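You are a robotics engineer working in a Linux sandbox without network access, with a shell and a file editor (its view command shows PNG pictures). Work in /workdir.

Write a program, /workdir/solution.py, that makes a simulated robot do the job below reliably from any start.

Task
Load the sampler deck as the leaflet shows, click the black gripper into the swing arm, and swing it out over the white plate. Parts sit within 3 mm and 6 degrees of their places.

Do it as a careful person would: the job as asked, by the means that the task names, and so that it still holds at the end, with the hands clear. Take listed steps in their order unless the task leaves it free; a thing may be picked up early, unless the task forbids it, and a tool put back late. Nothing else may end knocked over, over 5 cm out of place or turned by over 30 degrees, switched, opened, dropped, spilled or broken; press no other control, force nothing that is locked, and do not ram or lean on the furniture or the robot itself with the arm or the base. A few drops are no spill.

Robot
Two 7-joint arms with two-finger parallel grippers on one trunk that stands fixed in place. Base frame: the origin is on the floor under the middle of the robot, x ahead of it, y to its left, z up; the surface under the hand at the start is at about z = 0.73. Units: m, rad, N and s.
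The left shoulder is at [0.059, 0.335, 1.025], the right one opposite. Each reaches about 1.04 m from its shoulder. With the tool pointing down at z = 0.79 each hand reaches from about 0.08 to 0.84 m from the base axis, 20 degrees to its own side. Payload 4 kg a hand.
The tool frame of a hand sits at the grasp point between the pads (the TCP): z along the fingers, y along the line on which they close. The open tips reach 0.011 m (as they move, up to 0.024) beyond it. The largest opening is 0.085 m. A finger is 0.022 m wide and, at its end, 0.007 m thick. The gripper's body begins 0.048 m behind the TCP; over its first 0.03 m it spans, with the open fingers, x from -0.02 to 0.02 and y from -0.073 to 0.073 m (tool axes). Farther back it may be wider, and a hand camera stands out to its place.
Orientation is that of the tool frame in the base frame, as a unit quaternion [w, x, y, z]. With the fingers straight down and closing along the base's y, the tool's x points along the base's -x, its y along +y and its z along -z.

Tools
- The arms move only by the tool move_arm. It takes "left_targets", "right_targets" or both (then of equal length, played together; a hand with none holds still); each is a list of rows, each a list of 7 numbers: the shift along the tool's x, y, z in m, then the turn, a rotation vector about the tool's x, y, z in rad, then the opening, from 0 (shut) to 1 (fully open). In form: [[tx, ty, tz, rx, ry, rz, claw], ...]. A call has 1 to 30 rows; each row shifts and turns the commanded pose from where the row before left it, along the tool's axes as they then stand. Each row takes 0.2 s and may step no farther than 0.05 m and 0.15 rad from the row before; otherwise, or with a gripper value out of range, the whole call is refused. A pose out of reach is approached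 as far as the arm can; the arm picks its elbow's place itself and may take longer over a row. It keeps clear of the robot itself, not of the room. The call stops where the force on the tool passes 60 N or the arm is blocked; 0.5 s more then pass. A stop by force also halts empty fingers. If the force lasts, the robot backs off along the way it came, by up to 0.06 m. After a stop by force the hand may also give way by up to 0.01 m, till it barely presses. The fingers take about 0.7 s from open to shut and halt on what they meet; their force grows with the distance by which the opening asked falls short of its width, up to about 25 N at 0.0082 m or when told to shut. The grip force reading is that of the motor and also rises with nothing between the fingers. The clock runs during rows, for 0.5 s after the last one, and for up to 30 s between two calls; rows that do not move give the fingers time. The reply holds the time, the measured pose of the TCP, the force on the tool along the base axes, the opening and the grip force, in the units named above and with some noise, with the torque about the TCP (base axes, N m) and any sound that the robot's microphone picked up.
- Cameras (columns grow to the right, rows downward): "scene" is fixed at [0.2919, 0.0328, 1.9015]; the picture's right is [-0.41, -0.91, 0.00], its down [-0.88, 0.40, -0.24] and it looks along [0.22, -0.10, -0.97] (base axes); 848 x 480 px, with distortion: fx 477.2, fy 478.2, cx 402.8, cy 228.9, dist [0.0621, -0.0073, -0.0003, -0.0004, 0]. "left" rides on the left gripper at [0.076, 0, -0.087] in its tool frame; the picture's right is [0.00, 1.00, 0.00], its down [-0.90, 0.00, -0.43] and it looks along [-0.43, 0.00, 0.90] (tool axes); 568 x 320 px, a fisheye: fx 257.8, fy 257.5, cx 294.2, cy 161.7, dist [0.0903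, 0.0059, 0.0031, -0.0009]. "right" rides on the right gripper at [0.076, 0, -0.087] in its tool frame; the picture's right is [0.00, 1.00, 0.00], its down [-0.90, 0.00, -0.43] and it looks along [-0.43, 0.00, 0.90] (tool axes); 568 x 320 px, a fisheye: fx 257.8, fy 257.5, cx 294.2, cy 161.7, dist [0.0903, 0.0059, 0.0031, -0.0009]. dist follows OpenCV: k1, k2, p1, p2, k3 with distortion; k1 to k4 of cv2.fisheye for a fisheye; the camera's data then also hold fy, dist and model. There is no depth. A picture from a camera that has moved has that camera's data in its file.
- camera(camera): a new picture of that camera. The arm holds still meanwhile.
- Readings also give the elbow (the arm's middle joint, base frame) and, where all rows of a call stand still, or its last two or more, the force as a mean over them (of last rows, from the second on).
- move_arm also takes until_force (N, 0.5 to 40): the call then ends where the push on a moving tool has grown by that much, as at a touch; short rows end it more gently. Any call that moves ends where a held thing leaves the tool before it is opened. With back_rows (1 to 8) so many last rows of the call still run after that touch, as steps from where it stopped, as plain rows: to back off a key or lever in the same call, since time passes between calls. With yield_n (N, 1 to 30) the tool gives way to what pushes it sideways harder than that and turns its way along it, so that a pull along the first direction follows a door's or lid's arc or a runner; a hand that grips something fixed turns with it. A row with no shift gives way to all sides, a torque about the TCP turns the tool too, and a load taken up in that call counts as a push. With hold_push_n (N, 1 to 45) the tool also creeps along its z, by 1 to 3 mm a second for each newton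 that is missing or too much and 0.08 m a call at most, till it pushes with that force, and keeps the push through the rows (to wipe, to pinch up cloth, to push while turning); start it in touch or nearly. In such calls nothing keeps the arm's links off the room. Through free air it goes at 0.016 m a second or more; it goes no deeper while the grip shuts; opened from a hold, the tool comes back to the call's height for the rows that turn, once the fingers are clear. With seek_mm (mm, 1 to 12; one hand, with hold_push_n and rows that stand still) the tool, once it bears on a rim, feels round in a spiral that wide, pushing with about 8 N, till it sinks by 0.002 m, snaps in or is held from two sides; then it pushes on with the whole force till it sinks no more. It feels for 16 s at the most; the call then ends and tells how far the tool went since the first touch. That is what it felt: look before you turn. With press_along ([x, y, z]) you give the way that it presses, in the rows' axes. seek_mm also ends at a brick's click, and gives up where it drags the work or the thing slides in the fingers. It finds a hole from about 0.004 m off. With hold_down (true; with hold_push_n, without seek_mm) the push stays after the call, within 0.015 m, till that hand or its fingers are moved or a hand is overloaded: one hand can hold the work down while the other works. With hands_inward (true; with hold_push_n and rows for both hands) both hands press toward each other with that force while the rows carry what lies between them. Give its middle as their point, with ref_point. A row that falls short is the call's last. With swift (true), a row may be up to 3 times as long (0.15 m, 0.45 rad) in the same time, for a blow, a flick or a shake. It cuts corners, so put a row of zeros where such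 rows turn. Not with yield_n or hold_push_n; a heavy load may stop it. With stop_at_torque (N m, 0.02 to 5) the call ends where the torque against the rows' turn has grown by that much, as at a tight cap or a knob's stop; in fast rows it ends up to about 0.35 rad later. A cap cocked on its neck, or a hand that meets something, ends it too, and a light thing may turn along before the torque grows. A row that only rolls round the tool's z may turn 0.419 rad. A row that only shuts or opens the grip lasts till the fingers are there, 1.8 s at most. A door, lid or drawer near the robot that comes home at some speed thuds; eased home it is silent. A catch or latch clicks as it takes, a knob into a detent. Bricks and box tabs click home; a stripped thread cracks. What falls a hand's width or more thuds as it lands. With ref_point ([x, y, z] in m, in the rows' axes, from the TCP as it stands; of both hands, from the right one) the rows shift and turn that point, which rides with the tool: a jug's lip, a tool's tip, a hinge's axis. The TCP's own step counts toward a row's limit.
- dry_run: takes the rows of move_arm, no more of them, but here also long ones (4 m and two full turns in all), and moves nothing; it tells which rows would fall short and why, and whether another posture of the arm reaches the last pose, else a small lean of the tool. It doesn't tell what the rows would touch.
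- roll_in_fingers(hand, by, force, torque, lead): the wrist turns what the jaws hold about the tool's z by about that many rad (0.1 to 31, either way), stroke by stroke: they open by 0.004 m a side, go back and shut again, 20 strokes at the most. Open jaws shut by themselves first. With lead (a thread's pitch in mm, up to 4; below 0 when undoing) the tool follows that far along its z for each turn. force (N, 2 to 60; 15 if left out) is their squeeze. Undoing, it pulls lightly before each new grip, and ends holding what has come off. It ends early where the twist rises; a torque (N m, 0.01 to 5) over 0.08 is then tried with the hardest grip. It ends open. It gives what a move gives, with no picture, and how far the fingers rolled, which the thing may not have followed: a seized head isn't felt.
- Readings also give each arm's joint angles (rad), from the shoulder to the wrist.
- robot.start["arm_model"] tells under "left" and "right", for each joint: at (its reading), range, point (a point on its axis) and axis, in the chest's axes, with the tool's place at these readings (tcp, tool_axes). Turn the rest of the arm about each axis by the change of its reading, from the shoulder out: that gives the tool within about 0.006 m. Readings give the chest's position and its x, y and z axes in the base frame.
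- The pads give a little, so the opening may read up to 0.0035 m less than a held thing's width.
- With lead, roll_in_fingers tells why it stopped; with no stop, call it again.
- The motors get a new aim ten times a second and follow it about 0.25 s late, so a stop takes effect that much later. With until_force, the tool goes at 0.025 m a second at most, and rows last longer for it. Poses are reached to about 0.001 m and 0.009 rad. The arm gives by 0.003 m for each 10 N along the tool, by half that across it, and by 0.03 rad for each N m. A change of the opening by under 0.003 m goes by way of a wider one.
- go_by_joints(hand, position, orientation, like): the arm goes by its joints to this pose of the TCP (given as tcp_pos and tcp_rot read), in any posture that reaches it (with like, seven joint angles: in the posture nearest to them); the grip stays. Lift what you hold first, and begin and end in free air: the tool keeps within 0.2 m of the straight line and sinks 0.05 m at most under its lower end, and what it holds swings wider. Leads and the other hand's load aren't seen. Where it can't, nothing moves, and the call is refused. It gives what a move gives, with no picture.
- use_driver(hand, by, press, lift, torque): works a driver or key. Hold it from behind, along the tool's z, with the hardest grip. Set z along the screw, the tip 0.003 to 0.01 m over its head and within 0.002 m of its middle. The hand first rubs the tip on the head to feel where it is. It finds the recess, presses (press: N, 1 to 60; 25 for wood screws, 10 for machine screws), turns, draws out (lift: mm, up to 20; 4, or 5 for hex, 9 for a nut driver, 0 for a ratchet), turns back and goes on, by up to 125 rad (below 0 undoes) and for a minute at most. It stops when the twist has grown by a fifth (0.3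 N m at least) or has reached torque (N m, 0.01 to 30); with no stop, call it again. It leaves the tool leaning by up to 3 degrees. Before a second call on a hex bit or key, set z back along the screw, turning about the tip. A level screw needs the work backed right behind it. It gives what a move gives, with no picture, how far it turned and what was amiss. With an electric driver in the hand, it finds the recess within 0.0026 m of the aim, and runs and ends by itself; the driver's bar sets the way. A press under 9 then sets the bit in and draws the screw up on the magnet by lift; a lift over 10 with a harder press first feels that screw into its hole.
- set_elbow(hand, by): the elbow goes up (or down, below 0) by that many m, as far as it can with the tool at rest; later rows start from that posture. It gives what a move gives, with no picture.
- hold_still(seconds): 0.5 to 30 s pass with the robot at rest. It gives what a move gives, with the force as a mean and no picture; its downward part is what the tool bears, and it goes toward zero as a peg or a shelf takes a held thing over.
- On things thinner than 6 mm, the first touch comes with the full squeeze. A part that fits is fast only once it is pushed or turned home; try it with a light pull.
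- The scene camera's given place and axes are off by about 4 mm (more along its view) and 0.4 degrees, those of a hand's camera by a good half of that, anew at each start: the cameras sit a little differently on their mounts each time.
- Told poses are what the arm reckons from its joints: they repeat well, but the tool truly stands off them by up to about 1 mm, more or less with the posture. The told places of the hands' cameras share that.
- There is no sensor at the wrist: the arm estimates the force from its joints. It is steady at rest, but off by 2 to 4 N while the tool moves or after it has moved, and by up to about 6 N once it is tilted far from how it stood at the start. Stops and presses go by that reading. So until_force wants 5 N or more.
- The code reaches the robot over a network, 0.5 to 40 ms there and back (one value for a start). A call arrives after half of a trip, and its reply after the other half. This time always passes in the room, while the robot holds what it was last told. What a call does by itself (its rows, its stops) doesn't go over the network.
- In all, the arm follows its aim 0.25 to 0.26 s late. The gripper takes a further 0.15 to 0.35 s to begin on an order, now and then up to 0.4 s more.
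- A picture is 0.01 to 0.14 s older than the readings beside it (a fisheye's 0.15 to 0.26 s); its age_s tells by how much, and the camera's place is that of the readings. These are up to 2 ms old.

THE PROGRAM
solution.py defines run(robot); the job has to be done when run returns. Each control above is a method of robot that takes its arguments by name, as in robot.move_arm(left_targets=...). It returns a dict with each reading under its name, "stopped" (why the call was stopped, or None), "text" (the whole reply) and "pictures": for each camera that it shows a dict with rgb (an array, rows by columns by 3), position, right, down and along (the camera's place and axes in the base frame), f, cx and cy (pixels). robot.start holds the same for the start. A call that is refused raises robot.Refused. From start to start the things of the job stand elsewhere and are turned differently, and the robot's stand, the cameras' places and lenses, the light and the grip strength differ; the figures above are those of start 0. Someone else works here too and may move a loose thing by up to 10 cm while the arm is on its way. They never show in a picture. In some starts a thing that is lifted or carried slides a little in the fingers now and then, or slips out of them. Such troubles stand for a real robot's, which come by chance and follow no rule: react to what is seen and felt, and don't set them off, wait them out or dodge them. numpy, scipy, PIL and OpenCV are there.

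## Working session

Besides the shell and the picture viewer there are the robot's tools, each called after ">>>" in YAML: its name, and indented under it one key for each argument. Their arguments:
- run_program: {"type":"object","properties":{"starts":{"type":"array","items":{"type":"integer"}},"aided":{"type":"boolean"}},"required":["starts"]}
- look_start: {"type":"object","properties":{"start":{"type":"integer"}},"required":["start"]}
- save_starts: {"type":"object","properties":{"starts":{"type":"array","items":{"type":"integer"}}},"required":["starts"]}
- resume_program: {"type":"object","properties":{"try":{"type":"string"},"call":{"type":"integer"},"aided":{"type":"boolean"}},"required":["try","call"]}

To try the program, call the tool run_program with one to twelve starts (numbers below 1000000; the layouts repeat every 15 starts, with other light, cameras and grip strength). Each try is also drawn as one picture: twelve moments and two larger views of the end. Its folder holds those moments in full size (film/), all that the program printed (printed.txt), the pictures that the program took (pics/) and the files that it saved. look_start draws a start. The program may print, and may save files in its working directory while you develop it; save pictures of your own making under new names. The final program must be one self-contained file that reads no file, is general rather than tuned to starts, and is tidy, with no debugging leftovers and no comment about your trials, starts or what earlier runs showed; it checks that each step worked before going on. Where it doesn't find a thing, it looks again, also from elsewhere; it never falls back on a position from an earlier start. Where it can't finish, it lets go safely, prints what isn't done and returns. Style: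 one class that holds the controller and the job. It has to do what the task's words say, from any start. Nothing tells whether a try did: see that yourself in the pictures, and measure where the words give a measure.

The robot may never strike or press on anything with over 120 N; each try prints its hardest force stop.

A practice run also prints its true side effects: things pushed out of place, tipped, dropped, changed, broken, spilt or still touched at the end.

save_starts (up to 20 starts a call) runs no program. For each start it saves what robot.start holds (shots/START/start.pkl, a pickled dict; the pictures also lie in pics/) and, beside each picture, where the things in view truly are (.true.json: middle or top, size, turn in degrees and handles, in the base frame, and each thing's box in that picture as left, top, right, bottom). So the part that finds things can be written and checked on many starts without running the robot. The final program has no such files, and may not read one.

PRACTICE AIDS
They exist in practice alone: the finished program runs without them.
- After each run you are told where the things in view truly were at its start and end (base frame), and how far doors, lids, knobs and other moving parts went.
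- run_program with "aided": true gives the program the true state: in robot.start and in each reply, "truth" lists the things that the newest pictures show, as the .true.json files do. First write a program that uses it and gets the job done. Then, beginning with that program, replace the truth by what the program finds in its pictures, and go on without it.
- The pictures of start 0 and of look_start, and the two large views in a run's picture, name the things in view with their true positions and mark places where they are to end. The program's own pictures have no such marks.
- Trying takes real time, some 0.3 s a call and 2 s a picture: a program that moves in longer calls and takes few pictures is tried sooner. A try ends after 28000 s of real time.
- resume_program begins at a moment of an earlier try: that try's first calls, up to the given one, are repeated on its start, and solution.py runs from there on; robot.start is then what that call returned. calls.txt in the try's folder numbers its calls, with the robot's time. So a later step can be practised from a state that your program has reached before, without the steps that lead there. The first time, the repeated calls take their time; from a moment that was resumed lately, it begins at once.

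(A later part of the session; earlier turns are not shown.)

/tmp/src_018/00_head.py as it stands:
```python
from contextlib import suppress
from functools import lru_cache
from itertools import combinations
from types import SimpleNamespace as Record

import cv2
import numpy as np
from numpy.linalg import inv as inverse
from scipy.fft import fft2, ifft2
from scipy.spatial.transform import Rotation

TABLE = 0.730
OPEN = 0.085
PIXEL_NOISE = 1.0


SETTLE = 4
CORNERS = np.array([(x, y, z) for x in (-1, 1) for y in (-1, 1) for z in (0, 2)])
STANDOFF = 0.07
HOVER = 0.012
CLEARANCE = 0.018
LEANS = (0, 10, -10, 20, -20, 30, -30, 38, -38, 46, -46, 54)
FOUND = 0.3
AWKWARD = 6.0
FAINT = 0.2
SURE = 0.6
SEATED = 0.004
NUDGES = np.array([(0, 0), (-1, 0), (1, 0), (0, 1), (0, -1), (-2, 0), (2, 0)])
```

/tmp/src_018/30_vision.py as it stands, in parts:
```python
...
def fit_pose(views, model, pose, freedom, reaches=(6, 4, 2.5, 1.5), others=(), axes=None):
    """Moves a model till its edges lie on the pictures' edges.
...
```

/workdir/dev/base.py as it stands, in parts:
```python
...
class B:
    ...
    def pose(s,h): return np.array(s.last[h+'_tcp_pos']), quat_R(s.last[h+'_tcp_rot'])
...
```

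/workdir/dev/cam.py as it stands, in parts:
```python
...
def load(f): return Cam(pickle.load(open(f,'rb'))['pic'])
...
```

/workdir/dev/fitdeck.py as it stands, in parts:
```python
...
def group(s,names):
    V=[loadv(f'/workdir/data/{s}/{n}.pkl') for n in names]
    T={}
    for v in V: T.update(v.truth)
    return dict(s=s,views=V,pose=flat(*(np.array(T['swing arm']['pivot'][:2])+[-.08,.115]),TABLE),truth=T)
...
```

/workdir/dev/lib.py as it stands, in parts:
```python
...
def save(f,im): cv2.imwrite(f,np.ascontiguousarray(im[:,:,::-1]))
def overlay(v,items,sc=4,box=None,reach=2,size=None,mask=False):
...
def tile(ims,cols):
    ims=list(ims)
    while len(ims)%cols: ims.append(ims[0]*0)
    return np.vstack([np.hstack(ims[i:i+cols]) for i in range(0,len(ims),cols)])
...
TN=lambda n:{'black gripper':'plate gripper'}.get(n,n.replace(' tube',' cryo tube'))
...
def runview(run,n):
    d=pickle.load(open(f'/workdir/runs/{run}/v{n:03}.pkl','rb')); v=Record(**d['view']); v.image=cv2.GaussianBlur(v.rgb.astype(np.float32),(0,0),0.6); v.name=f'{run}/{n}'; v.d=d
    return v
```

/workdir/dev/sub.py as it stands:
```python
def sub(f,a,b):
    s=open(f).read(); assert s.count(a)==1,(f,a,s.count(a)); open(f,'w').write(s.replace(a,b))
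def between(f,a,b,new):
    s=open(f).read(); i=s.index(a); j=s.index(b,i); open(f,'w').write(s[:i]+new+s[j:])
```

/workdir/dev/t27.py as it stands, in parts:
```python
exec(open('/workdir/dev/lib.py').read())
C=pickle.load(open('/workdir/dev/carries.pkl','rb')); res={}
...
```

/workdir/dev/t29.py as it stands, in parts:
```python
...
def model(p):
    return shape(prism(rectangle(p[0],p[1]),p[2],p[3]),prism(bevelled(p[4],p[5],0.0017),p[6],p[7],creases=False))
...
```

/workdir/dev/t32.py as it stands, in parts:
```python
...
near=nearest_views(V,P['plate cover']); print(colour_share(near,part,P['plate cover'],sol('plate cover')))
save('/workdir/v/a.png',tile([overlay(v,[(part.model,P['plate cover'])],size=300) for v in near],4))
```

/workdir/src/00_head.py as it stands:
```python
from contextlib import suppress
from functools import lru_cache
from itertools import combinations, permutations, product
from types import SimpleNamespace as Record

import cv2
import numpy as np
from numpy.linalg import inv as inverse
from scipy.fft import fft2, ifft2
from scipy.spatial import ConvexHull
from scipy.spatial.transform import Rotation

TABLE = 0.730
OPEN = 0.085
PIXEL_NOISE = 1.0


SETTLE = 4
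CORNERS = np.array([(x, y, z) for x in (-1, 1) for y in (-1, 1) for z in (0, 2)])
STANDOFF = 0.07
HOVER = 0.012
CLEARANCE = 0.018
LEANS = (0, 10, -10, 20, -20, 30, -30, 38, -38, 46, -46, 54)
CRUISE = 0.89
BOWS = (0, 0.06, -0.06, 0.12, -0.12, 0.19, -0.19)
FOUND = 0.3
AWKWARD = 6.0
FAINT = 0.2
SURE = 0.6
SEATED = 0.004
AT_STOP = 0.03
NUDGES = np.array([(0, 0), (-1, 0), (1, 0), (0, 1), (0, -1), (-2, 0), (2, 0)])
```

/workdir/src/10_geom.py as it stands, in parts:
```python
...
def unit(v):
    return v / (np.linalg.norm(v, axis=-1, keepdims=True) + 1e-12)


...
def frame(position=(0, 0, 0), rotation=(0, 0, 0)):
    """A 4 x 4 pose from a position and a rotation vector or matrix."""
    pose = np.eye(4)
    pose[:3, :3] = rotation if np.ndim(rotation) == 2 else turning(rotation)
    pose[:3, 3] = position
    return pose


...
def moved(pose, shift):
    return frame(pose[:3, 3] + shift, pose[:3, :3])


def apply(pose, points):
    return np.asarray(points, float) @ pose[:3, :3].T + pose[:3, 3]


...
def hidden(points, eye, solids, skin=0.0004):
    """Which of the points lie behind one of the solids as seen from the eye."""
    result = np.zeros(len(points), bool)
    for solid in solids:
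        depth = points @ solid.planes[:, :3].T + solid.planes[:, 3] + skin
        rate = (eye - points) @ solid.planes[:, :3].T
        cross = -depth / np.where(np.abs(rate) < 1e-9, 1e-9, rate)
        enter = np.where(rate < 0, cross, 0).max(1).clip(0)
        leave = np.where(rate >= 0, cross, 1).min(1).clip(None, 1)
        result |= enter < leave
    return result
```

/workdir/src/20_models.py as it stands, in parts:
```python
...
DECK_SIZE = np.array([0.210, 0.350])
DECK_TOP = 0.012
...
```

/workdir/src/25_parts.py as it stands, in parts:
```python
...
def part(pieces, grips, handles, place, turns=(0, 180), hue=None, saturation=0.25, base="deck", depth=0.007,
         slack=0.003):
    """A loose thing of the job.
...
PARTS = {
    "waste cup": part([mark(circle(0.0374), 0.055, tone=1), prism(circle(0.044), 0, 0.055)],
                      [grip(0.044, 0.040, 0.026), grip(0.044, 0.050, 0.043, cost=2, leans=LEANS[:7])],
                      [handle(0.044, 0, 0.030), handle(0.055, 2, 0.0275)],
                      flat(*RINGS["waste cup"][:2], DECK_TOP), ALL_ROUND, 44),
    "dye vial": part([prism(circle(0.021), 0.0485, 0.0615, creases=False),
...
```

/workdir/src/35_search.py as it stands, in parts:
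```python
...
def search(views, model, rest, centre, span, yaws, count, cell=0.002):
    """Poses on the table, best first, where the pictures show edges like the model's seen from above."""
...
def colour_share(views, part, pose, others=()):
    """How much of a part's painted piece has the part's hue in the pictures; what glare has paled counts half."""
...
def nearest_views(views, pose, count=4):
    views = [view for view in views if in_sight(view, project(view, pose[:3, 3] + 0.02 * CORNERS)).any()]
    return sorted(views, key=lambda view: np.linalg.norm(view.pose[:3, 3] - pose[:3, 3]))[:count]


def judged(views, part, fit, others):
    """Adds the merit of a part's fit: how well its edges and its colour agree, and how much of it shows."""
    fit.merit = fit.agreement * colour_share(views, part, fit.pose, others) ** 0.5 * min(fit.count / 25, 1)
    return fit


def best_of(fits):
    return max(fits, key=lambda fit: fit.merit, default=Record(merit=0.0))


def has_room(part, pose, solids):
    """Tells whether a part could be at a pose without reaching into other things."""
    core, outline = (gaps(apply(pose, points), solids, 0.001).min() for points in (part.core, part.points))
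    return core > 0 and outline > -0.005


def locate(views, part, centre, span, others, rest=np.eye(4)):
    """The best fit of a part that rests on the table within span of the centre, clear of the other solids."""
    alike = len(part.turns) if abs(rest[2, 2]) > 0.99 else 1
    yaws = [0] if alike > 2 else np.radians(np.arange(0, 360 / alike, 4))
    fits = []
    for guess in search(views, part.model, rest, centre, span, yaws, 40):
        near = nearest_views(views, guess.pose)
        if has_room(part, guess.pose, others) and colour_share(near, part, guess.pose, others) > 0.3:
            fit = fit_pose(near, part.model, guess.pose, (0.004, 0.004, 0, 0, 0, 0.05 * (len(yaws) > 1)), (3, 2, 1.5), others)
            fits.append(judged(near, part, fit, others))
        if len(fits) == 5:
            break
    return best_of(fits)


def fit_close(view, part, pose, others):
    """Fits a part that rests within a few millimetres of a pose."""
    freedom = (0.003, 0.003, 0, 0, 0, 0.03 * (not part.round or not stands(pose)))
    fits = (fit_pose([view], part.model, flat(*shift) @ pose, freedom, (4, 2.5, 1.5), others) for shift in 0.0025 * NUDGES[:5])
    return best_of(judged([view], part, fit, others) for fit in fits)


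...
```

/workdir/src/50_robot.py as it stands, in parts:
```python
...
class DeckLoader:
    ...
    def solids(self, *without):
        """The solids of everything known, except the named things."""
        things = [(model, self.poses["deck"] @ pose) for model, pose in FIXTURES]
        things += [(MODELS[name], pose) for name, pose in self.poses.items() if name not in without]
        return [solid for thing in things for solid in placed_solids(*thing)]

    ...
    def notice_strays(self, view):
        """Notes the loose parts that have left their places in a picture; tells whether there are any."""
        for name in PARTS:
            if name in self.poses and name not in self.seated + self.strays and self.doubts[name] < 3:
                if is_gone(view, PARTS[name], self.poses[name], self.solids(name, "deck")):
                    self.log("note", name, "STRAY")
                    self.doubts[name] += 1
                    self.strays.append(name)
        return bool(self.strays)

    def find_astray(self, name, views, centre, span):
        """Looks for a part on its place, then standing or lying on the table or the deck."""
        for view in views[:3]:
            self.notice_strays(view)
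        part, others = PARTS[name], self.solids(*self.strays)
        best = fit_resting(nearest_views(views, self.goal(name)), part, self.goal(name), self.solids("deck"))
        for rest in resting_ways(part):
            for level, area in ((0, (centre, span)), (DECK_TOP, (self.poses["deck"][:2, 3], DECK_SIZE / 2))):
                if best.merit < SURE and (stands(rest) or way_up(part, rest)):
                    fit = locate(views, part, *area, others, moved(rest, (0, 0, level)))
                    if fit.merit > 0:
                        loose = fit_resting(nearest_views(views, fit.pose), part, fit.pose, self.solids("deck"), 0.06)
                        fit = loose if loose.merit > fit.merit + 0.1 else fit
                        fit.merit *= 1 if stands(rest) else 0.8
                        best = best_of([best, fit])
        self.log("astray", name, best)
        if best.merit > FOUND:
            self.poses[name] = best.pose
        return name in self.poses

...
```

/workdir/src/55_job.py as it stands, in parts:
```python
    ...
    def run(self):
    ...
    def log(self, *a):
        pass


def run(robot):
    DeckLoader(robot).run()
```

```bash
cd /workdir && for d in runs/031_*; do echo "## $d"; grep -E 'DROP|astray|GAVE|STRAY|SETBACK|Trace|Error|STOP|RELAY' $d/log.txt | grep -v 'the way was barred' | grep -v 'left the tool' | sed -e 's/note //' | cut -c1-175; done
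```

```text
## runs/031_start61
[35 74s] DROP waste cup 10 14 [674.1, 26.8, 824.2]
[46 97s] purple tube STRAY
[46 97s] astray waste cup m 0.63 [713.7, 80.0, 730.0] up 1.00 TRUE-est [0, 1, 0] tilt 180
[52 110s] astray purple tube m 0.56 [687.2, 90.2, 739.0] up 0.00 TRUE-est [0, 2, 0] tilt 89
[75 154s] DROP dye vial 15 34 [529.2, -44.2, 774.9]
[86 177s] astray dye vial m 0.45 [533.2, -59.4, 755.7] up 0.00 
[86 177s] ===== dye vial right w 0.028 turn 90 RELAY lean 60 cost 2.6 [44.0, 44.0]
[88 184s] green tube STRAY
[88 184s] dye vial SETBACK other things are not where they were
[96 200s] astray dye vial m 0.50 [533.3, -59.2, 755.7] up 0.00 
[102 213s] astray green tube m 0.67 [715.4, -73.9, 730.0] up 1.00 
[102 213s] ===== dye vial right w 0.028 turn 90 RELAY lean 60 cost 2.6 [44.0, 44.0]
[104 219s] green tube STRAY
[104 219s] dye vial SETBACK other things are not where they were
[112 236s] astray dye vial m 0.49 [533.2, -59.3, 755.7] up 0.00 
[118 249s] astray green tube m 0.67 [715.3, -73.9, 730.0] up 1.00 
[118 249s] ===== dye vial right w 0.028 turn 90 RELAY lean 60 cost 2.6 [44.0, 44.0]
[120 255s] green tube STRAY
[120 255s] dye vial SETBACK other things are not where they were
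[128 272s] astray dye vial m 0.48 [533.2, -59.5, 755.7] up 0.00 
[134 284s] astray green tube m 0.68 [715.4, -73.8, 730.0] up 1.00 
[134 284s] ===== dye vial right w 0.028 turn 90 RELAY lean 60 cost 2.6 [44.0, 44.0]
[200 412s] DROP orange trough 13 15 [525.1, -54.4, 798.6]
[211 435s] astray orange trough m 0.41 [514.6, -40.6, 777.7] up -1.00 
[211 435s] ===== orange trough left w 0.028 turn 0 RELAY lean 145 cost 5.8 [44.0, 44.0]
[219 480s] orange trough SETBACK the fingers met something
[228 502s] astray orange trough m 0.61 [529.2, -65.3, 758.6] up 0.12 
[234 516s] astray orange trough m 0.50 [523.3, -22.8, 762.4] up -0.05 
[240 531s] astray orange trough m 0.58 [529.5, -65.5, 759.1] up 0.10 
[246 546s] astray orange trough m 0.55 [523.3, -22.7, 762.3] up -0.05 
[252 560s] astray orange trough m 0.54 [529.6, -65.6, 759.1] up 0.10 
[258 575s] astray orange trough m 0.53 [523.3, -22.6, 762.6] up -0.05 
[264 590s] astray orange trough m 0.56 [523.4, -22.4, 763.0] up -0.08 
[270 605s] astray orange trough m 0.56 [529.4, -65.5, 759.1] up 0.11 
[270 605s] GAVE UP the orange trough would not go to its place {'name': 'orange trough', 'centre': [0.391, 0.046, 0.751], 'size': [0.028, 0.1, 0.042], 'yaw': 6.0, 'tilt': 0, '
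[279 624s] DROP tip rack 10 12 [547.0, 146.0, 773.3]
[289 642s] astray tip rack m 0.50 [554.3, 148.0, 792.3] up -1.00 
[289 642s] ===== tip rack left w 0.05 turn 0 RELAY lean 158 cost 3.5 [66.0, 66.0]
[353 733s] tip rack SETBACK it jams
[364 753s] astray tip rack m 0.42 [493.6, 256.9, 779.5] up 0.00 
[364 753s] ===== tip rack left w 0.05 turn 0 RELAY lean 60 cost 2.9 [66.0, 66.0]
[403 845s] astray purple tube m 0.55 [687.5, 90.2, 739.0] up 0.00 
[410 860s] astray purple tube m 0.53 [687.4, 89.9, 739.0] up 0.00 
[416 874s] astray purple tube m 0.55 [687.3, 90.0, 739.0] up 0.00 
[422 887s] astray purple tube m 0.55 [687.6, 89.8, 739.0] up 0.00 
[428 900s] astray purple tube m 0.54 [687.4, 89.9, 739.0] up 0.00 
[434 914s] astray purple tube m 0.56 [687.3, 90.0, 739.0] up 0.00 
[440 927s] astray purple tube m 0.56 [687.5, 90.2, 739.0] up 0.00 
[446 940s] astray purple tube m 0.53 [687.4, 90.0, 739.0] up 0.00 
[452 954s] astray purple tube m 0.56 [687.6, 90.2, 739.0] up 0.00 
[452 954s] GAVE UP the purple tube would not go to its place {'name': 'purple cryo tube', 'centre': [0.689, 0.125, 0.739], 'size': [0.018, 0.018, 0.065], 'yaw': -1.0, 'tilt': 
[476 1014s] DROP yellow tube 26 49 [677.2, 167.0, 861.9]
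[487 1034s] astray yellow tube m 0.25 [663.6, 178.4, 794.8] up -1.00 
[506 1050s] astray yellow tube m 0.22 [668.3, 173.4, 794.8] up -1.00 
[526 1073s] astray yellow tube m 0.26 [481.5, -124.0, 742.0] up 1.00 
[526 1073s] GAVE UP the yellow tube was lost {'name': 'yellow cryo tube', 'centre': [0.829, 0.223, 0.762], 'size': [0.018, 0.018, 0.065], 'yaw': -14.0, 'tilt': 0, 'foot_top_z'
[550 1122s] DROP assay plate 7 13 [509.0, -279.5, 848.5]
[560 1141s] plate cover STRAY
[560 1141s] astray assay plate m 0.64 [479.2, -306.1, 758.3] up -1.00 
[566 1154s] astray plate cover m 0.50 [427.8, -356.5, 730.0] up 1.00 
[566 1154s] ===== assay plate right w 0.054 turn 0 RELAY lean -174 cost 3.6 [70.0, 70.0]
[579 1191s] ===== assay plate left w 0.054 turn 180 RELAY lean 150 cost 3.6 [70.0, 70.0]
[593 1249s] ===== assay plate left w 0.054 turn 0 RELAY lean -44 cost 3.8 [70.0, 70.0]
[633 1346s] DROP plate cover 13 23 [491.4, -228.6, 850.7]
[643 1363s] astray plate cover m 0.56 [624.9, -263.1, 730.0] up 1.00 
## runs/031_start62
[34 71s] DROP waste cup 9 16 [722.7, -145.9, 847.9]
[44 90s] astray waste cup m 0.51 [729.1, -71.7, 752.1] up 0.00 TRUE-est [0, 0, 0] tilt 90
[44 90s] ===== waste cup right w 0.055 turn 180 RELAY lean 90 cost 2.8 [71.0, 71.0]
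[57 122s] ===== waste cup right w 0.044 turn -90 RELAY lean -52 cost 4.3 [60.0, 60.0]
[175 359s] DROP purple tube 5 11 [435.6, 30.5, 799.5]
[185 377s] astray purple tube m 0.59 [422.3, 32.3, 739.0] up 0.00 TRUE-est [-2, 1, 0] tilt 89
[185 377s] ===== purple tube right w 0.065 turn 0 RELAY lean -90 cost 2.7 [81.0, 81.0]
[199 418s] ===== purple tube right w 0.016 turn -90 RELAY lean -52 cost 6.4 [32.0, 32.0]
[235 500s] DROP green tube 11 15 [609.0, 75.5, 848.4]
[245 518s] astray green tube m 0.10 [514.0, -72.8, 806.8] up -1.00 TRUE-est [-116, 352, -34] tilt 89
[264 537s] astray green tube m 0.60 [389.3, 246.4, 739.0] up 0.00 TRUE-est [-1, 1, 0] tilt 89
[264 537s] ===== green tube right w 0.065 turn 0 RELAY lean -90 cost 3.8 [81.0, 81.0]
[279 582s] ===== green tube right w 0.016 turn -90 RELAY lean -52 cost 6.4 [32.0, 32.0]
[315 665s] DROP yellow tube 6 13 [619.2, 181.9, 848.7]
[325 684s] astray yellow tube m 0.54 [629.7, 207.9, 739.0] up 0.00 TRUE-est [-1, 1, 0] tilt 89
[325 684s] ===== yellow tube left w 0.065 turn 0 RELAY lean -90 cost 4.1 [81.0, 81.0]
[339 718s] ===== yellow tube right w 0.016 turn -90 RELAY lean -52 cost 6.4 [32.0, 32.0]
[406 866s] DROP plate cover 11 14 [547.0, -175.1, 874.0]
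[417 889s] astray plate cover m 0.61 [548.2, -175.4, 755.5] up 1.00 TRUE-est [0, 0, 1] tilt 4
[447 951s] DROP black gripper 19 23 [573.0, -276.5, 823.0]
[457 972s] astray black gripper m 0.62 [574.2, -277.1, 730.0] up 1.00 TRUE-est [0, 0, 0] tilt 0
## runs/031_start64
[34 68s] DROP waste cup 7 15 [778.8, -137.8, 849.4]
[44 87s] astray waste cup m 0.58 [787.8, -106.3, 752.1] up 0.00 TRUE-est [-2, -1, 0] tilt 90
[44 87s] ===== waste cup left w 0.044 turn -90 RELAY lean -52 cost 3.9 [53.0, 60.0]
[83 172s] DROP dye vial 8 13 [612.8, -103.2, 799.1]
[93 190s] astray dye vial m 0.38 [610.4, -89.9, 755.7] up 0.00 TRUE-est [-1, 0, 0] tilt 90
[93 190s] ===== dye vial left w 0.028 turn 90 RELAY lean 60 cost 2.6 [44.0, 44.0]
[174 346s] DROP tip rack 8 14 [493.7, 237.8, 774.5]
[184 364s] astray tip rack m 0.70 [501.0, 247.4, 730.0] up 1.00 TRUE-est [1, 0, 0] tilt 0
[220 433s] DROP green tube 16 21 [621.0, 108.7, 848.8]
[230 451s] astray green tube m 0.47 [657.7, 87.4, 751.0] up 0.00 TRUE-est [0, -1, 0] tilt 89
[237 467s] astray green tube m 0.51 [657.9, 87.6, 751.0] up 0.00 TRUE-est [-1, -1, 0] tilt 89
[243 480s] astray green tube m 0.54 [657.8, 87.5, 751.0] up 0.00 TRUE-est [-1, -1, 0] tilt 89
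[249 494s] astray green tube m 0.50 [657.7, 87.4, 751.0] up 0.00 TRUE-est [0, -1, 0] tilt 89
[255 507s] astray green tube m 0.49 [657.8, 87.4, 751.0] up 0.00 TRUE-est [-1, -1, 0] tilt 89
[261 521s] astray green tube m 0.50 [658.0, 87.3, 751.0] up 0.00 TRUE-est [-1, -1, 0] tilt 89
[267 534s] astray green tube m 0.50 [658.0, 87.4, 751.0] up 0.00 TRUE-est [-1, -1, 0] tilt 89
[273 548s] astray green tube m 0.51 [658.0, 87.4, 751.0] up 0.00 TRUE-est [-1, -1, 0] tilt 89
[279 562s] astray green tube m 0.50 [658.0, 87.5, 751.0] up 0.00 TRUE-est [-1, -1, 0] tilt 89
[279 562s] GAVE UP the green tube would not go to its place {'name': 'green cryo tube', 'centre': [0.624, 0.086, 0.751], 'size': [0.018, 0.018, 0.065], 'yaw': -88.0, 'tilt': 8
[301 609s] DROP red tube 10 15 [517.0, 161.7, 787.0]
[312 628s] astray red tube m 0.57 [516.7, 189.8, 739.0] up 0.00 TRUE-est [0, 0, 0] tilt 89
[312 628s] ===== red tube right w 0.065 turn 0 RELAY lean -90 cost 3.3 [81.0, 81.0]
[326 670s] ===== red tube right w 0.016 turn 90 RELAY lean 60 cost 5.3 [32.0, 32.0]
[378 780s] DROP plate cover 8 11 [586.2, -157.3, 847.5]
[388 798s] astray plate cover m 0.23 [595.9, -124.9, 747.7] up 1.00 TRUE-est [-5, -78, -9] tilt 12
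[408 817s] astray plate cover m 0.32 [595.1, -125.7, 745.9] up 1.00 TRUE-est [-4, -78, -8] tilt 12
[411 842s] plate cover SETBACK it is not where it was
[420 862s] astray plate cover m 0.28 [595.9, -125.7, 746.9] up 1.00 TRUE-est [-5, -78, -9] tilt 12
[439 881s] astray plate cover m 0.31 [595.0, -125.6, 745.7] up 1.00 TRUE-est [-4, -78, -7] tilt 12
[446 895s] plate cover SETBACK it is not in the fingers as it should be
[455 915s] astray plate cover m 0.23 [595.2, -123.2, 747.5] up 1.00 TRUE-est [-4, -79, -9] tilt 12
[474 934s] astray plate cover m 0.24 [594.6, -124.6, 744.9] up 1.00 TRUE-est [-3, -78, -7] tilt 12
[495 956s] astray plate cover m 0.23 [594.7, -125.1, 751.5] up 1.00 TRUE-est [-3, -78, -13] tilt 12
[495 956s] GAVE UP the plate cover was lost {'name': 'plate cover', 'centre': [0.592, -0.203, 0.749], 'size': [0.059, 0.113, 0.022], 'yaw': -104.0, 'tilt': 12, 'foot_top_z': [
[510 988s] DROP black gripper 18 20 [697.2, -275.1, 812.9]
[520 1009s] astray black gripper m 0.55 [698.1, -274.2, 730.0] up 1.00 TRUE-est [-2, 0, 0] tilt 0
## runs/031_start66
[48 100s] DROP dye vial 15 21 [617.3, -53.4, 799.2]
[59 120s] astray dye vial m 0.35 [609.7, -64.4, 755.7] up 0.00 TRUE-est [0, 0, 0] tilt 90
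[59 120s] ===== dye vial right w 0.028 turn 90 RELAY lean 60 cost 4.9 [44.0, 44.0]
[97 201s] DROP tube block 14 14 [596.1, 55.8, 761.9]
[134 263s] astray tube block m 0.75 [426.6, -100.2, 728.1] up 1.00 TRUE-est [0, -1, 2] tilt 0
[157 311s] DROP blue trough 14 25 [547.7, 89.9, 799.3]
[167 328s] astray blue trough m 0.19 [522.1, 102.3, 742.0] up 1.00 TRUE-est [-4, 8, 0] tilt 18
[186 346s] astray blue trough m 0.40 [523.1, 110.5, 741.9] up 0.98 TRUE-est [-1, 0, 1] tilt 18
[224 421s] DROP tip rack 10 10 [596.3, 126.0, 761.3]
[245 464s] astray tip rack m 0.75 [396.3, -9.4, 728.4] up 1.00 TRUE-est [0, -1, 1] tilt 0
[298 575s] DROP yellow tube 16 19 [503.4, 71.0, 790.0]
[308 593s] astray yellow tube m 0.69 [503.7, 71.6, 730.0] up 1.00 TRUE-est [-1, -1, -1] tilt 0
## runs/031_start67
[31 63s] waste cup SETBACK the grip has the wrong width
[39 80s] astray waste cup m 0.76 [634.0, -337.4, 730.0] up 1.00 TRUE-est [2, 0, 1] tilt 0
[47 97s] DROP waste cup 13 20 [562.2, -24.8, 824.8]
[57 116s] astray waste cup m 0.70 [544.9, -30.0, 742.0] up 1.00 TRUE-est [1, 1, 0] tilt 0
[81 167s] DROP dye vial 7 16 [566.2, -233.7, 823.6]
[91 185s] astray dye vial m 0.34 [578.4, -230.4, 743.7] up 0.00 TRUE-est [2, 0, 4] tilt 105
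[91 185s] ===== dye vial left w 0.028 turn 90 RELAY lean 70 cost 4.9 [44.0, 44.0]
[94 198s] dye vial SETBACK it is not where it was
[103 219s] astray dye vial m 0.32 [578.4, -230.7, 743.7] up 0.00 TRUE-est [2, 0, 4] tilt 105
[103 219s] ===== dye vial left w 0.028 turn 90 RELAY lean 70 cost 4.9 [44.0, 44.0]
[106 233s] dye vial SETBACK it is not where it was
[115 254s] astray dye vial m 0.31 [578.0, -230.9, 743.7] up 0.00 TRUE-est [3, 0, 4] tilt 105
[115 254s] ===== dye vial left w 0.028 turn 90 RELAY lean 70 cost 4.8 [44.0, 44.0]
[118 268s] dye vial SETBACK it is not where it was
[127 288s] astray dye vial m 0.31 [578.1, -231.0, 743.7] up 0.00 TRUE-est [2, 0, 4] tilt 105
[127 288s] ===== dye vial left w 0.028 turn 90 RELAY lean 70 cost 4.8 [44.0, 44.0]
[130 302s] dye vial SETBACK it is not where it was
[139 321s] astray dye vial m 0.31 [578.4, -230.8, 743.7] up 0.00 TRUE-est [2, 0, 4] tilt 105
[139 321s] ===== dye vial left w 0.028 turn 90 RELAY lean 70 cost 4.9 [44.0, 44.0]
[142 336s] dye vial SETBACK it is not where it was
[151 355s] astray dye vial m 0.31 [578.5, -230.9, 743.7] up 0.00 TRUE-est [2, 0, 4] tilt 105
[151 355s] ===== dye vial left w 0.028 turn 90 RELAY lean 70 cost 4.8 [44.0, 44.0]
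[154 369s] dye vial SETBACK it is not where it was
[163 389s] astray dye vial m 0.32 [578.6, -231.1, 743.7] up 0.00 TRUE-est [2, 0, 4] tilt 105
[163 389s] ===== dye vial left w 0.028 turn 90 RELAY lean 70 cost 4.9 [44.0, 44.0]
[166 403s] dye vial SETBACK it is not where it was
[175 422s] astray dye vial m 0.31 [570.1, -233.3, 791.5] up -1.00 TRUE-est [-20, -2, -13] tilt 105
[175 422s] ===== dye vial right w 0.028 turn 90 RELAY lean -126 cost 5.2 [44.0, 44.0]
[180 448s] dye vial SETBACK the grip has the wrong width
[188 464s] astray dye vial m 0.28 [572.4, -227.1, 743.7] up 0.00 TRUE-est [3, 2, 4] tilt 104
[207 482s] astray dye vial m 0.30 [573.2, -226.3, 743.7] up 0.00 TRUE-est [2, 1, 4] tilt 104
[207 482s] GAVE UP the dye vial would not go to its place {'name': 'dye vial', 'centre': [0.545, -0.23, 0.748], 'size': [0.028, 0.028, 0.062], 'yaw': -88.0, 'tilt': 104, 'foot
[216 504s] DROP tube block 8 14 [495.5, 96.0, 773.3]
[227 527s] astray tube block m 0.31 [469.9, -2.8, 743.4] up 0.11 TRUE-est [19, 90, 14] tilt 14
[234 546s] astray tube block m 0.31 [451.7, -7.1, 757.2] up -1.00 TRUE-est [23, 94, 17] tilt 14
[240 562s] astray tube block m 0.67 [475.8, 86.2, 743.8] up 0.97 TRUE-est [2, 0, 0] tilt 14
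[263 602s] DROP blue trough 8 12 [560.2, 75.8, 822.7]
[273 621s] green tube STRAY
[273 621s] purple tube STRAY
[273 621s] astray blue trough m 0.72 [555.4, 198.1, 730.0] up 1.00 TRUE-est [1, 0, -1] tilt 0
[279 633s] astray green tube m 0.53 [536.9, 209.3, 739.0] up 0.00 TRUE-est [1, 0, 0] tilt 89
[285 646s] astray purple tube m 0.59 [601.3, 223.2, 739.0] up 0.00 TRUE-est [1, 1, 0] tilt 89
[309 697s] DROP orange trough 9 14 [567.1, 82.6, 825.5]
[319 715s] green tube STRAY
[319 715s] astray orange trough m 0.55 [549.1, 175.6, 743.8] up 0.00 TRUE-est [1, 1, 0] tilt 90
[325 728s] astray green tube m 0.57 [489.5, 296.4, 739.0] up 0.00 TRUE-est [1, 1, -1] tilt 89
[325 728s] ===== orange trough left w 0.043 turn 180 RELAY lean -90 cost 5.8 [49.0, 59.0]
[338 756s] ===== orange trough left w 0.043 turn 0 RELAY lean -90 cost 7.1 [59.0, 59.0]
[352 789s] ===== orange trough right w 0.028 turn 0 RELAY lean 60 cost 2.5 [44.0, 44.0]
[369 830s] orange trough SETBACK it is not where it was
[378 850s] astray orange trough m 0.44 [313.6, 229.5, 772.6] up -1.00 TRUE-est [0, 1, 0] tilt 180
[378 850s] ===== orange trough right w 0.028 turn 180 RELAY lean -126 cost 3.1 [44.0, 44.0]
[392 887s] ===== orange trough right w 0.028 turn 0 RELAY lean 60 cost 2.5 [44.0, 44.0]
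[431 968s] DROP tip rack 11 16 [487.5, 167.9, 773.9]
[441 987s] astray tip rack m 0.33 [537.7, -55.6, 766.5] up 0.00 TRUE-est [-47, 238, 0] tilt 12
[441 987s] ===== tip rack right w 0.055 turn 0 RELAY lean -90 cost 2.3 [71.0, 71.0]
[444 1011s] tip rack SETBACK it is not where it was
[453 1026s] astray tip rack m 0.24 [609.0, -27.3, 782.8] up -0.48 TRUE-est [-170, 210, -3] tilt 12
[472 1045s] astray tip rack m 0.39 [458.9, 185.3, 782.4] up -0.98 TRUE-est [0, 1, 11] tilt 12
[472 1045s] ===== tip rack left w 0.05 turn -180 RELAY lean 136 cost 5.8 [66.0, 66.0]
[542 1148s] tip rack SETBACK it jams
[554 1175s] astray tip rack m 0.37 [379.2, -12.6, 779.5] up 0.00 TRUE-est [16, 1, 0] tilt 90
[554 1175s] ===== tip rack right w 0.05 turn 0 RELAY lean 60 cost 2.1 [66.0, 66.0]
[618 1260s] tip rack SETBACK it jams
[687 1345s] astray tip rack m 0.67 [341.5, 231.3, 784.5] up -1.00 TRUE-est [2, 1, 0] tilt 180
[687 1345s] ===== tip rack right w 0.05 turn 0 RELAY lean -134 cost 2.4 [66.0, 66.0]
[701 1380s] ===== tip rack right w 0.05 turn 0 RELAY lean 60 cost 2.0 [66.0, 66.0]
[730 1438s] ===== purple tube left w 0.016 turn -90 RELAY lean -52 cost 4.4 [32.0, 32.0]
[759 1506s] ===== green tube left w 0.016 turn -90 RELAY lean -52 cost 4.9 [32.0, 32.0]
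[839 1678s] DROP plate cover 31 33 [544.7, -124.7, 856.1]
[849 1696s] astray plate cover m 0.21 [544.4, -124.4, 747.6] up 1.00 TRUE-est [-7, 28, 8] tilt 19
[868 1714s] astray plate cover m 0.25 [544.9, -124.6, 745.9] up 1.00 TRUE-est [-8, 29, 9] tilt 19
[888 1735s] astray plate cover m 0.25 [717.4, -181.0, 730.0] up 1.00 TRUE-est [-180, 85, 25] tilt 19
[888 1735s] GAVE UP the plate cover was lost {'name': 'plate cover', 'centre': [0.537, -0.096, 0.766], 'size': [0.059, 0.113, 0.022], 'yaw': 91.0, 'tilt': 19, 'foot_top_z': [0
## runs/031_start70
[34 65s] DROP waste cup 6 12 [656.6, -203.6, 774.1]
[44 84s] astray waste cup m 0.35 [639.8, -180.3, 742.0] up 1.00 TRUE-est [-5, 0, 4] tilt 11
[50 100s] waste cup SETBACK the fingers met something
[59 120s] astray waste cup m 0.66 [638.0, -95.0, 742.0] up 1.00 TRUE-est [0, 1, 0] tilt 0
[98 199s] DROP tube block 11 18 [569.5, -30.8, 822.8]
[110 224s] astray tube block m 0.66 [545.5, -27.9, 736.5] up 0.99 TRUE-est [0, 1, 1] tilt 10
[149 304s] DROP orange trough 16 18 [646.2, -202.4, 823.6]
[159 323s] astray orange trough m 0.65 [637.5, -202.1, 745.3] up 1.00 TRUE-est [-1, 1, 0] tilt 4
[197 387s] DROP purple tube 5 9 [721.4, 31.9, 824.0]
[207 405s] astray purple tube m 0.53 [754.4, 150.2, 739.0] up 0.00 TRUE-est [1, 0, 0] tilt 89
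[207 405s] ===== purple tube left w 0.016 turn 90 RELAY lean 100 cost 6.1 [32.0, 32.0]
[221 436s] ===== purple tube right w 0.016 turn 90 RELAY lean 60 cost 4.5 [32.0, 32.0]
[338 673s] DROP black gripper 10 12 [675.3, -385.8, 812.9]
[348 693s] astray black gripper m 0.69 [675.6, -387.4, 730.0] up 1.00 TRUE-est [0, 0, 0] tilt 0
```

```bash
cd /workdir && cat > dev/vat.py <<'E'
"""vat.py RUN:CALL ... -> the last picture taken at or before that call, marked with the estimate of the named part"""
exec(open('/workdir/dev/lib.py').read())
ims=[]
for a in sys.argv[1:]:
    run,call,*back=a.split(':'); run=glob.glob('/workdir/runs/'+run)[0].split('/')[-1]
    n=sum(1 for l in open(f'/workdir/runs/{run}/calls.txt') if l.split() and l.split()[0].isdigit() and int(l.split()[0])<=int(call) and 'camera' in l)-int(back[0] if back else 0)
    im=runview(run,n).rgb.copy(); cv2.putText(im,f'{run[-2:]} v{n}',(3,14),0,.5,(255,255,0),1); ims.append(im); print(run,n)
save('/workdir/v/a.png',tile(ims,min(len(ims),2 if len(ims)<=4 else 3)))
E
python3 dev/vat.py 031_start61:234:1 031_start61:410:1 031_start61:487:1 031_start64:237:1 031_start64:388:1 031_start67:103:1 031_start67:441:1 031_start67:849:1 031_start61:104
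```

```text
031_start61 80
031_start61 135
031_start61 165
031_start64 72
031_start64 121
031_start67 37
031_start67 143
031_start67 255
031_start61 41
```

View /workdir/v/a.png

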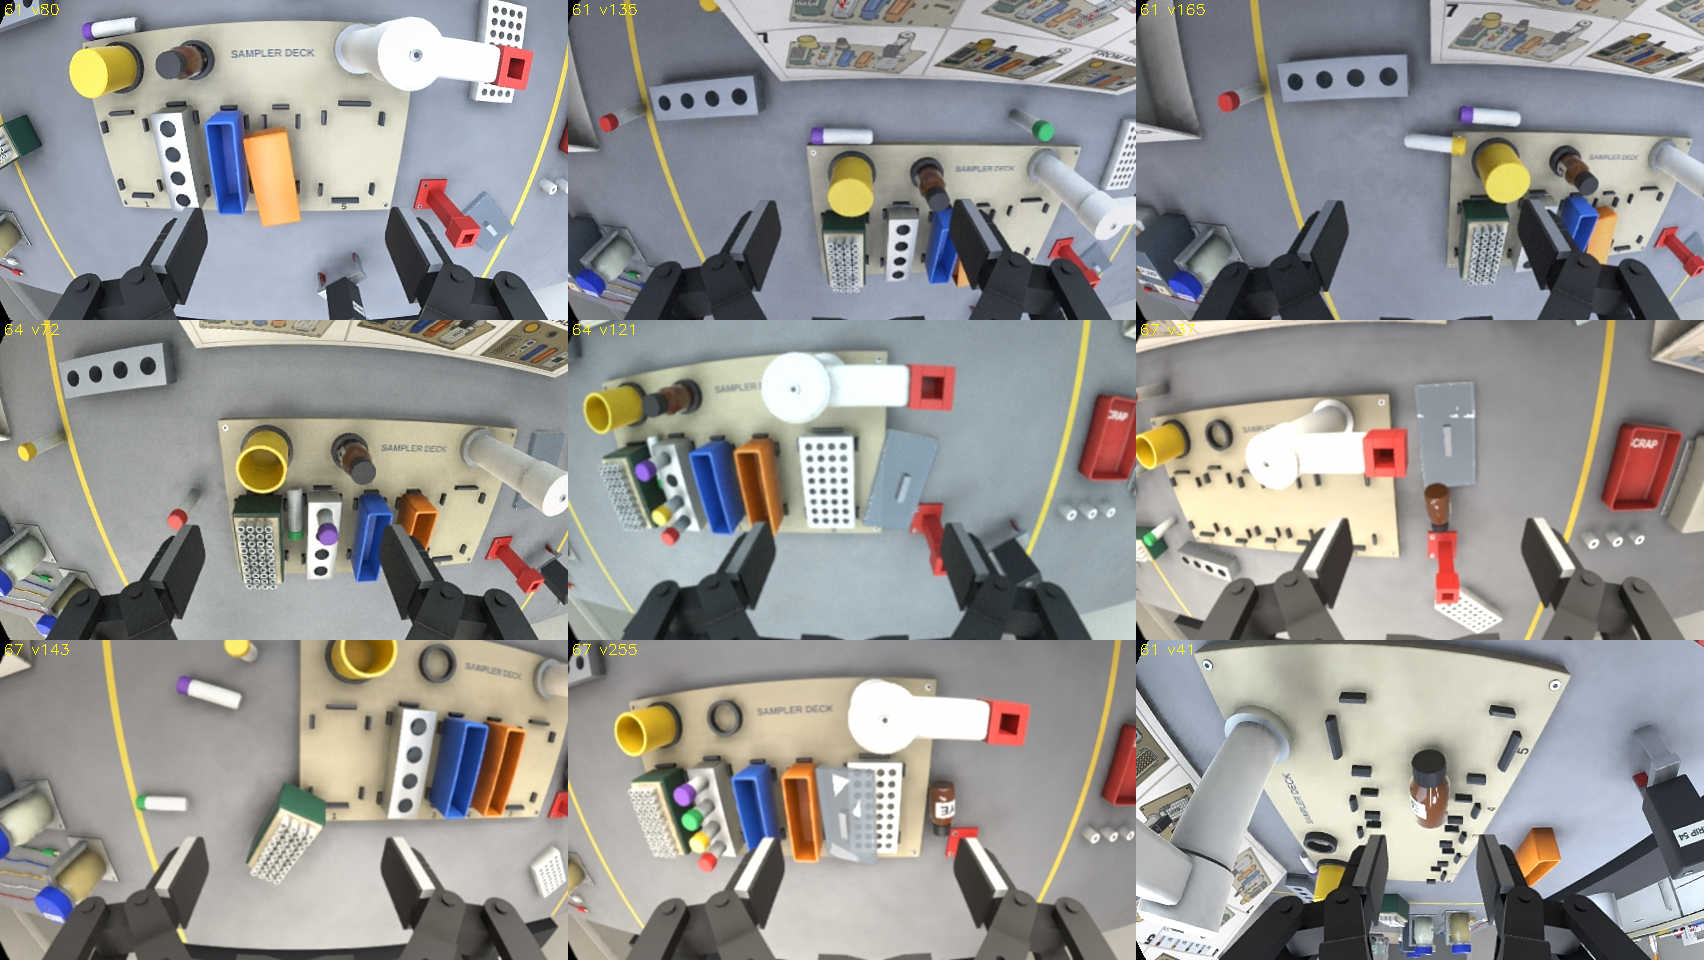

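```bash
cd /workdir && cat > dev/mkastray.py <<'E'
exec(open('/workdir/dev/lib.py').read())
import re
out=[]
for d in [x for p in sys.argv[1:] for x in sorted(glob.glob(f'/workdir/runs/{p}*'))]:
    run=os.path.basename(d); cams=[int(l.split()[0]) for l in open(d+'/calls.txt') if 'camera' in l and l.split()[0].isdigit()]
    prev={}
    for l in open(d+'/log.txt'):
        m=re.match(r'\[(\d+) \d+s\] astray (\w+ \w+) m ([\d.]+)',l)
        if not m: continue
        call,name=int(m.group(1)),m.group(2); n=sum(c<=call for c in cams)
        if cams[n-1]-cams[n-2]==1: continue
        v=runview(run,n); t=None
        for i in (n-2,n-1,n): t=runview(run,i).d['fresh'].get(TN(name)) or t
        key=str(t and (np.round(np.array(t['centre'])/0.004).tolist(),t['tilt']//5)) if t else l.split('[')[2][:3]
        if prev.get(name)==key: continue
        prev[name]=key
        V=[runview(run,i) for i in (n-2,n-1,n)]
        c=V[1].pose[:3,3]+V[1].pose[:3,2]*(TABLE-V[1].pose[2,3])/V[1].pose[2,2]
        out.append(dict(run=run,n=n,name=name,centre=c[:2],truth=t,old=l.strip()[:120]))
pickle.dump(out,open('/workdir/dev/astray.pkl','wb')); print(len(out), sum(o['truth'] is not None for o in out))
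E
python3 dev/mkastray.py 026 029 031
cat > dev/t33.py <<'E'
exec(open('/workdir/dev/lib.py').read())
A=pickle.load(open('/workdir/dev/astray.pkl','rb'))
idx=range(int(sys.argv[1]),len(A),int(sys.argv[2])) if sys.argv[1]!='=' else [int(x) for x in sys.argv[2:]]
ims=[]
for i in idx:
    a=A[i]; V=[runview(a['run'],k) for k in range(a['n']-2,a['n']+1)]; name=a['name']; t=a['truth']
    L=object.__new__(DeckLoader); L.poses=dict(V[-1].d['poses']); L.seated=list(V[-1].d['seated']); L.strays=[]; L.doubts={n:0 for n in PARTS}
    got=[]; L.log=lambda k,n,*r: got.append(r[0]) if k=='astray' else None
    t0=time.time(); L.find_astray(name,V,a['centre'],(0.17,0.17)); f=got[0]; t0=time.time()-t0
    s='none'; ok='?'
    if f.merit>0:
        c=PARTS[name].model.corners; c=apply(f.pose,(c.min(0)+c.max(0))/2); tilt=np.degrees(np.arccos(np.clip(f.pose[2,2],-1,1)))
        s='m %.2f tilt %3.0f'%(f.merit,tilt)
        if t:
            e=np.linalg.norm(c-t['centre'])*1000; s+=' true %3d err %.0f'%(t['tilt'],e)
            ok=('ok' if f.merit>FOUND else 'WEAK') if e<4.5 and abs(tilt-t['tilt'])<6 else ('WRONG' if f.merit>FOUND else 'MISS')
        else: s+=' '+str(np.round(c,3))
        if sys.argv[1]=='=': ims+=[overlay(v,[(PARTS[name].model,f.pose)],size=260) for v in V]
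    print(i,a['run'][:3]+a['run'][-2:],a['n'],name,ok,s,'%.0fs'%t0,L.strays or '',flush=True)
if ims: save('/workdir/v/a.png',tile(ims,6))
E
cat > dev/both.sh <<'E'
#!/bin/bash
cd /workdir; export OMP_NUM_THREADS=1 OPENBLAS_NUM_THREADS=1
python3 $1 0 2 > /tmp/o0 2>&1 & python3 $1 1 2 > /tmp/o1 2>&1; wait; sort -n /tmp/o0 /tmp/o1 > /tmp/o
E
chmod +x dev/both.sh; time dev/both.sh dev/t33.py; cp /tmp/o /tmp/o_old; grep -v ' ok ' /tmp/o; grep -c ' ok ' /tmp/o
```

```text
81 64
17 02963 80 black gripper MISS m 0.25 tilt   0 true  90 err 646 6s 
22 02969 74 black gripper MISS m 0.21 tilt   0 true 106 err 355 6s 
23 03161 21 waste cup WRONG m 0.63 tilt   0 true 180 err 1 0s ['purple tube']
25 03161 33 dye vial ? m 0.45 tilt  90 [ 0.537 -0.09   0.756] 1s 
26 03161 40 green tube ? m 0.67 tilt   0 [ 0.715 -0.074  0.763] 0s 
27 03161 74 orange trough ? m 0.41 tilt 175 [ 0.513 -0.039  0.756] 1s 
28 03161 78 orange trough ? m 0.61 tilt  83 [ 0.526 -0.044  0.761] 1s 
29 03161 81 orange trough ? m 0.50 tilt  93 [ 0.526 -0.044  0.761] 1s 
30 03161 84 orange trough ? m 0.58 tilt  84 [ 0.526 -0.044  0.761] 1s 
31 03161 87 orange trough ? m 0.55 tilt  93 [ 0.526 -0.044  0.761] 1s 
32 03161 90 orange trough ? m 0.54 tilt  84 [ 0.527 -0.044  0.761] 1s 
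33 03161 93 orange trough ? m 0.53 tilt  93 [ 0.526 -0.044  0.761] 1s 
34 03161 99 orange trough ? m 0.56 tilt  84 [ 0.526 -0.044  0.761] 1s 
35 03161 104 tip rack ? m 0.50 tilt 177 [0.555 0.147 0.765] 2s 
36 03161 123 tip rack ? m 0.42 tilt  90 [0.494 0.284 0.78 ] 2s 
37 03161 133 purple tube ? m 0.55 tilt  90 [0.689 0.123 0.739] 1s 
38 03161 166 yellow tube ? m 0.25 tilt 175 [0.666 0.179 0.762] 1s 
39 03161 199 assay plate ? m 0.64 tilt 175 [ 0.479 -0.307  0.749] 1s ['plate cover']
40 03161 202 plate cover ? m 0.51 tilt   0 [ 0.428 -0.356  0.741] 0s 
41 03161 220 plate cover ? m 0.56 tilt   0 [ 0.625 -0.263  0.741] 0s 
44 03162 72 green tube MISS m 0.10 tilt 180 true  89 err 372 1s 
53 03164 122 plate cover MISS m 0.23 tilt   2 true  12 err 79 0s 
57 03166 52 blue trough MISS m 0.19 tilt   0 true  18 err 9 2s 
62 03167 34 dye vial WRONG m 0.34 tilt  90 true 105 err 5 1s 
63 03167 66 dye vial MISS m 0.27 tilt 180 true 104 err 25 1s 
64 03167 83 tube block WRONG m 0.34 tilt  84 true  14 err 80 1s 
71 03167 144 tip rack WRONG m 0.33 tilt  90 true  12 err 243 2s 
72 03167 182 tip rack WRONG m 0.39 tilt  90 true  90 err 16 2s 
74 03167 256 plate cover MISS m 0.22 tilt   7 true  19 err 139 0s ['dye vial']
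75 03170 21 waste cup WRONG m 0.35 tilt   0 true  11 err 6 1s 
51
real	0m41.803s
user	1m20.585s
sys	0m1.061s
```

```bash
cd /workdir && cat > /tmp/e.py <<'E'
exec(open('dev/sub.py').read())
sub('src/00_head.py',"from scipy.spatial import ConvexHull\n","from scipy.optimize import linprog\nfrom scipy.spatial import ConvexHull\n")
sub('src/10_geom.py','''        result |= enter < leave
    return result
''','''        result |= enter < leave
    return result


def ground_under(places, solids, limit):
    """The height of the table, or of the highest solid that ends below a limit, at each of some places."""
    ground = np.full(len(places), TABLE)
    for solid in solids:
        if (solid.corners[:, :2].min(0) < places.max(0)).all() and (solid.corners[:, :2].max(0) > places.min(0)).all():
            rate = np.where(np.abs(solid.planes[:, 2]) < 1e-9, 1e-9, solid.planes[:, 2])
            cross = -(places @ solid.planes[:, :2].T + solid.planes[:, 3]) / rate
            low, high = cross[:, rate < 0].max(1), cross[:, rate > 0].min(1)
            ground = np.where((low < high) & (high < limit), np.maximum(ground, high), ground)
    return ground
''')
f='src/35_search.py'
between(f,"def locate(","def fit_close(",'''def settled(part, pose, solids):
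    """The pose, level or propped, in which a part's middle is lowest if it is let down on the solids where it is."""
    points = apply(pose, np.r_[part.model.corners, part.model.edges[:, :3]])
    middle = apply(pose, part.points.mean(0))
    arms = (points - middle)[:, :2]
    ground = ground_under(points[:, :2] - 0.0025 * unit(arms), solids, points[:, 2].min() + 0.028)
    rise, slope_x, slope_y = linprog((1, 0, 0), -np.c_[np.ones(len(arms)), arms], points[:, 2] - ground,
                                     bounds=[(None, None), (-0.5, 0.5), (-0.5, 0.5)]).x
    return frame(middle + (0, 0, rise), (slope_y, -slope_x, 0)) @ moved(pose, -middle)


def locate(views, part, centre, span, others, rest=None):
    """The best fit of a part within span of the centre: upright on the table, or fallen and near a way to rest."""
    fallen, rest = rest is not None, np.eye(4) if rest is None else rest
    alike = len(part.turns) if abs(rest[2, 2]) > 0.99 else 1
    yaws = [0] if alike > 2 else np.radians(np.arange(0, 360 / alike, 4))
    fits = []
    for guess in search(views, part.model, rest, centre, span, yaws, 40):
        pose = settled(part, guess.pose, others) if fallen else guess.pose
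        near = nearest_views(views, pose)
        rise = apply(pose, part.core.mean(0))[2] - apply(guess.pose, part.core.mean(0))[2]
        if abs(rise) < 0.014 and has_room(part, pose, others) and colour_share(near, part, pose, others) > 0.3:
            fit = fit_pose(near, part.model, pose, (0.004, 0.004, 0, 0, 0, 0.05 * (len(yaws) > 1)), (3, 2, 1.5), others)
            fits.append(judged(near, part, fit, others))
        if len(fits) == 5:
            break
    return best_of(fits)


''')
f='src/50_robot.py'
sub(f,"for level, area in ((0, (centre, span)), (DECK_TOP, (self.poses[\"deck\"][:2, 3], DECK_SIZE / 2))):\n","for level in (0, DECK_TOP, 0.03, 0.05):\n                area = (self.poses[\"deck\"][:2, 3], DECK_SIZE / 2 + 0.02) if level else (centre, span)\n")
sub(f,'''self.poses[name], self.solids(name, "deck")):
                    self.log("note", name, "STRAY")''','''self.poses[name], self.solids(name)):
                    self.log("note", name, "STRAY")''')
sub('src/00_head.py',"SURE = 0.6","SURE = 0.72")
E
python3 /tmp/e.py; time dev/both.sh dev/t33.py; grep -v ' ok ' /tmp/o; grep -c ' ok ' /tmp/o
```

```text
17 02963 80 black gripper MISS m 0.27 tilt  96 true  90 err 621 19s 
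22 02969 74 black gripper MISS m 0.26 tilt 106 true 106 err 433 19s 
25 03161 33 dye vial ? m 0.47 tilt  90 [ 0.537 -0.09   0.756] 3s 
26 03161 40 green tube ? m 0.67 tilt   0 [ 0.715 -0.074  0.762] 4s 
27 03161 74 orange trough ? m 0.63 tilt  84 [ 0.513 -0.046  0.762] 4s 
28 03161 78 orange trough ? m 0.61 tilt  83 [ 0.526 -0.044  0.761] 5s 
29 03161 81 orange trough ? m 0.50 tilt  93 [ 0.526 -0.044  0.761] 5s 
30 03161 84 orange trough ? m 0.58 tilt  84 [ 0.526 -0.044  0.761] 5s 
31 03161 87 orange trough ? m 0.64 tilt  83 [ 0.526 -0.044  0.761] 5s 
32 03161 90 orange trough ? m 0.54 tilt  84 [ 0.526 -0.044  0.761] 4s 
33 03161 93 orange trough ? m 0.56 tilt  85 [ 0.526 -0.044  0.761] 5s 
34 03161 99 orange trough ? m 0.56 tilt  84 [ 0.526 -0.044  0.761] 4s 
35 03161 104 tip rack ? m 0.50 tilt 177 [0.555 0.147 0.765] 6s 
36 03161 123 tip rack ? m 0.42 tilt  90 [0.494 0.284 0.779] 6s 
37 03161 133 purple tube ? m 0.55 tilt  89 [0.689 0.123 0.739] 3s 
38 03161 166 yellow tube ? m 0.49 tilt  76 [0.668 0.182 0.746] 4s 
39 03161 199 assay plate ? m 0.64 tilt 175 [ 0.479 -0.307  0.749] 4s ['plate cover']
40 03161 202 plate cover ? m 0.23 tilt 175 [ 0.479 -0.305  0.741] 1s 
41 03161 220 plate cover ? m 0.58 tilt   0 [ 0.625 -0.263  0.74 ] 1s 
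44 03162 72 green tube MISS m 0.27 tilt 180 true  89 err 364 3s 
47 03162 134 black gripper MISS m 0.21 tilt  41 true   0 err 197 17s 
54 03164 187 black gripper WRONG m 0.31 tilt  55 true   0 err 222 16s 
72 03167 182 tip rack WRONG m 0.39 tilt  90 true  90 err 16 6s 
74 03167 256 plate cover MISS m 0.21 tilt   8 true  19 err 133 1s ['dye vial']
80 03170 102 black gripper MISS m 0.28 tilt  29 true   0 err 249 16s 
56
real	2m41.820s
user	5m13.360s
sys	0m5.853s
```

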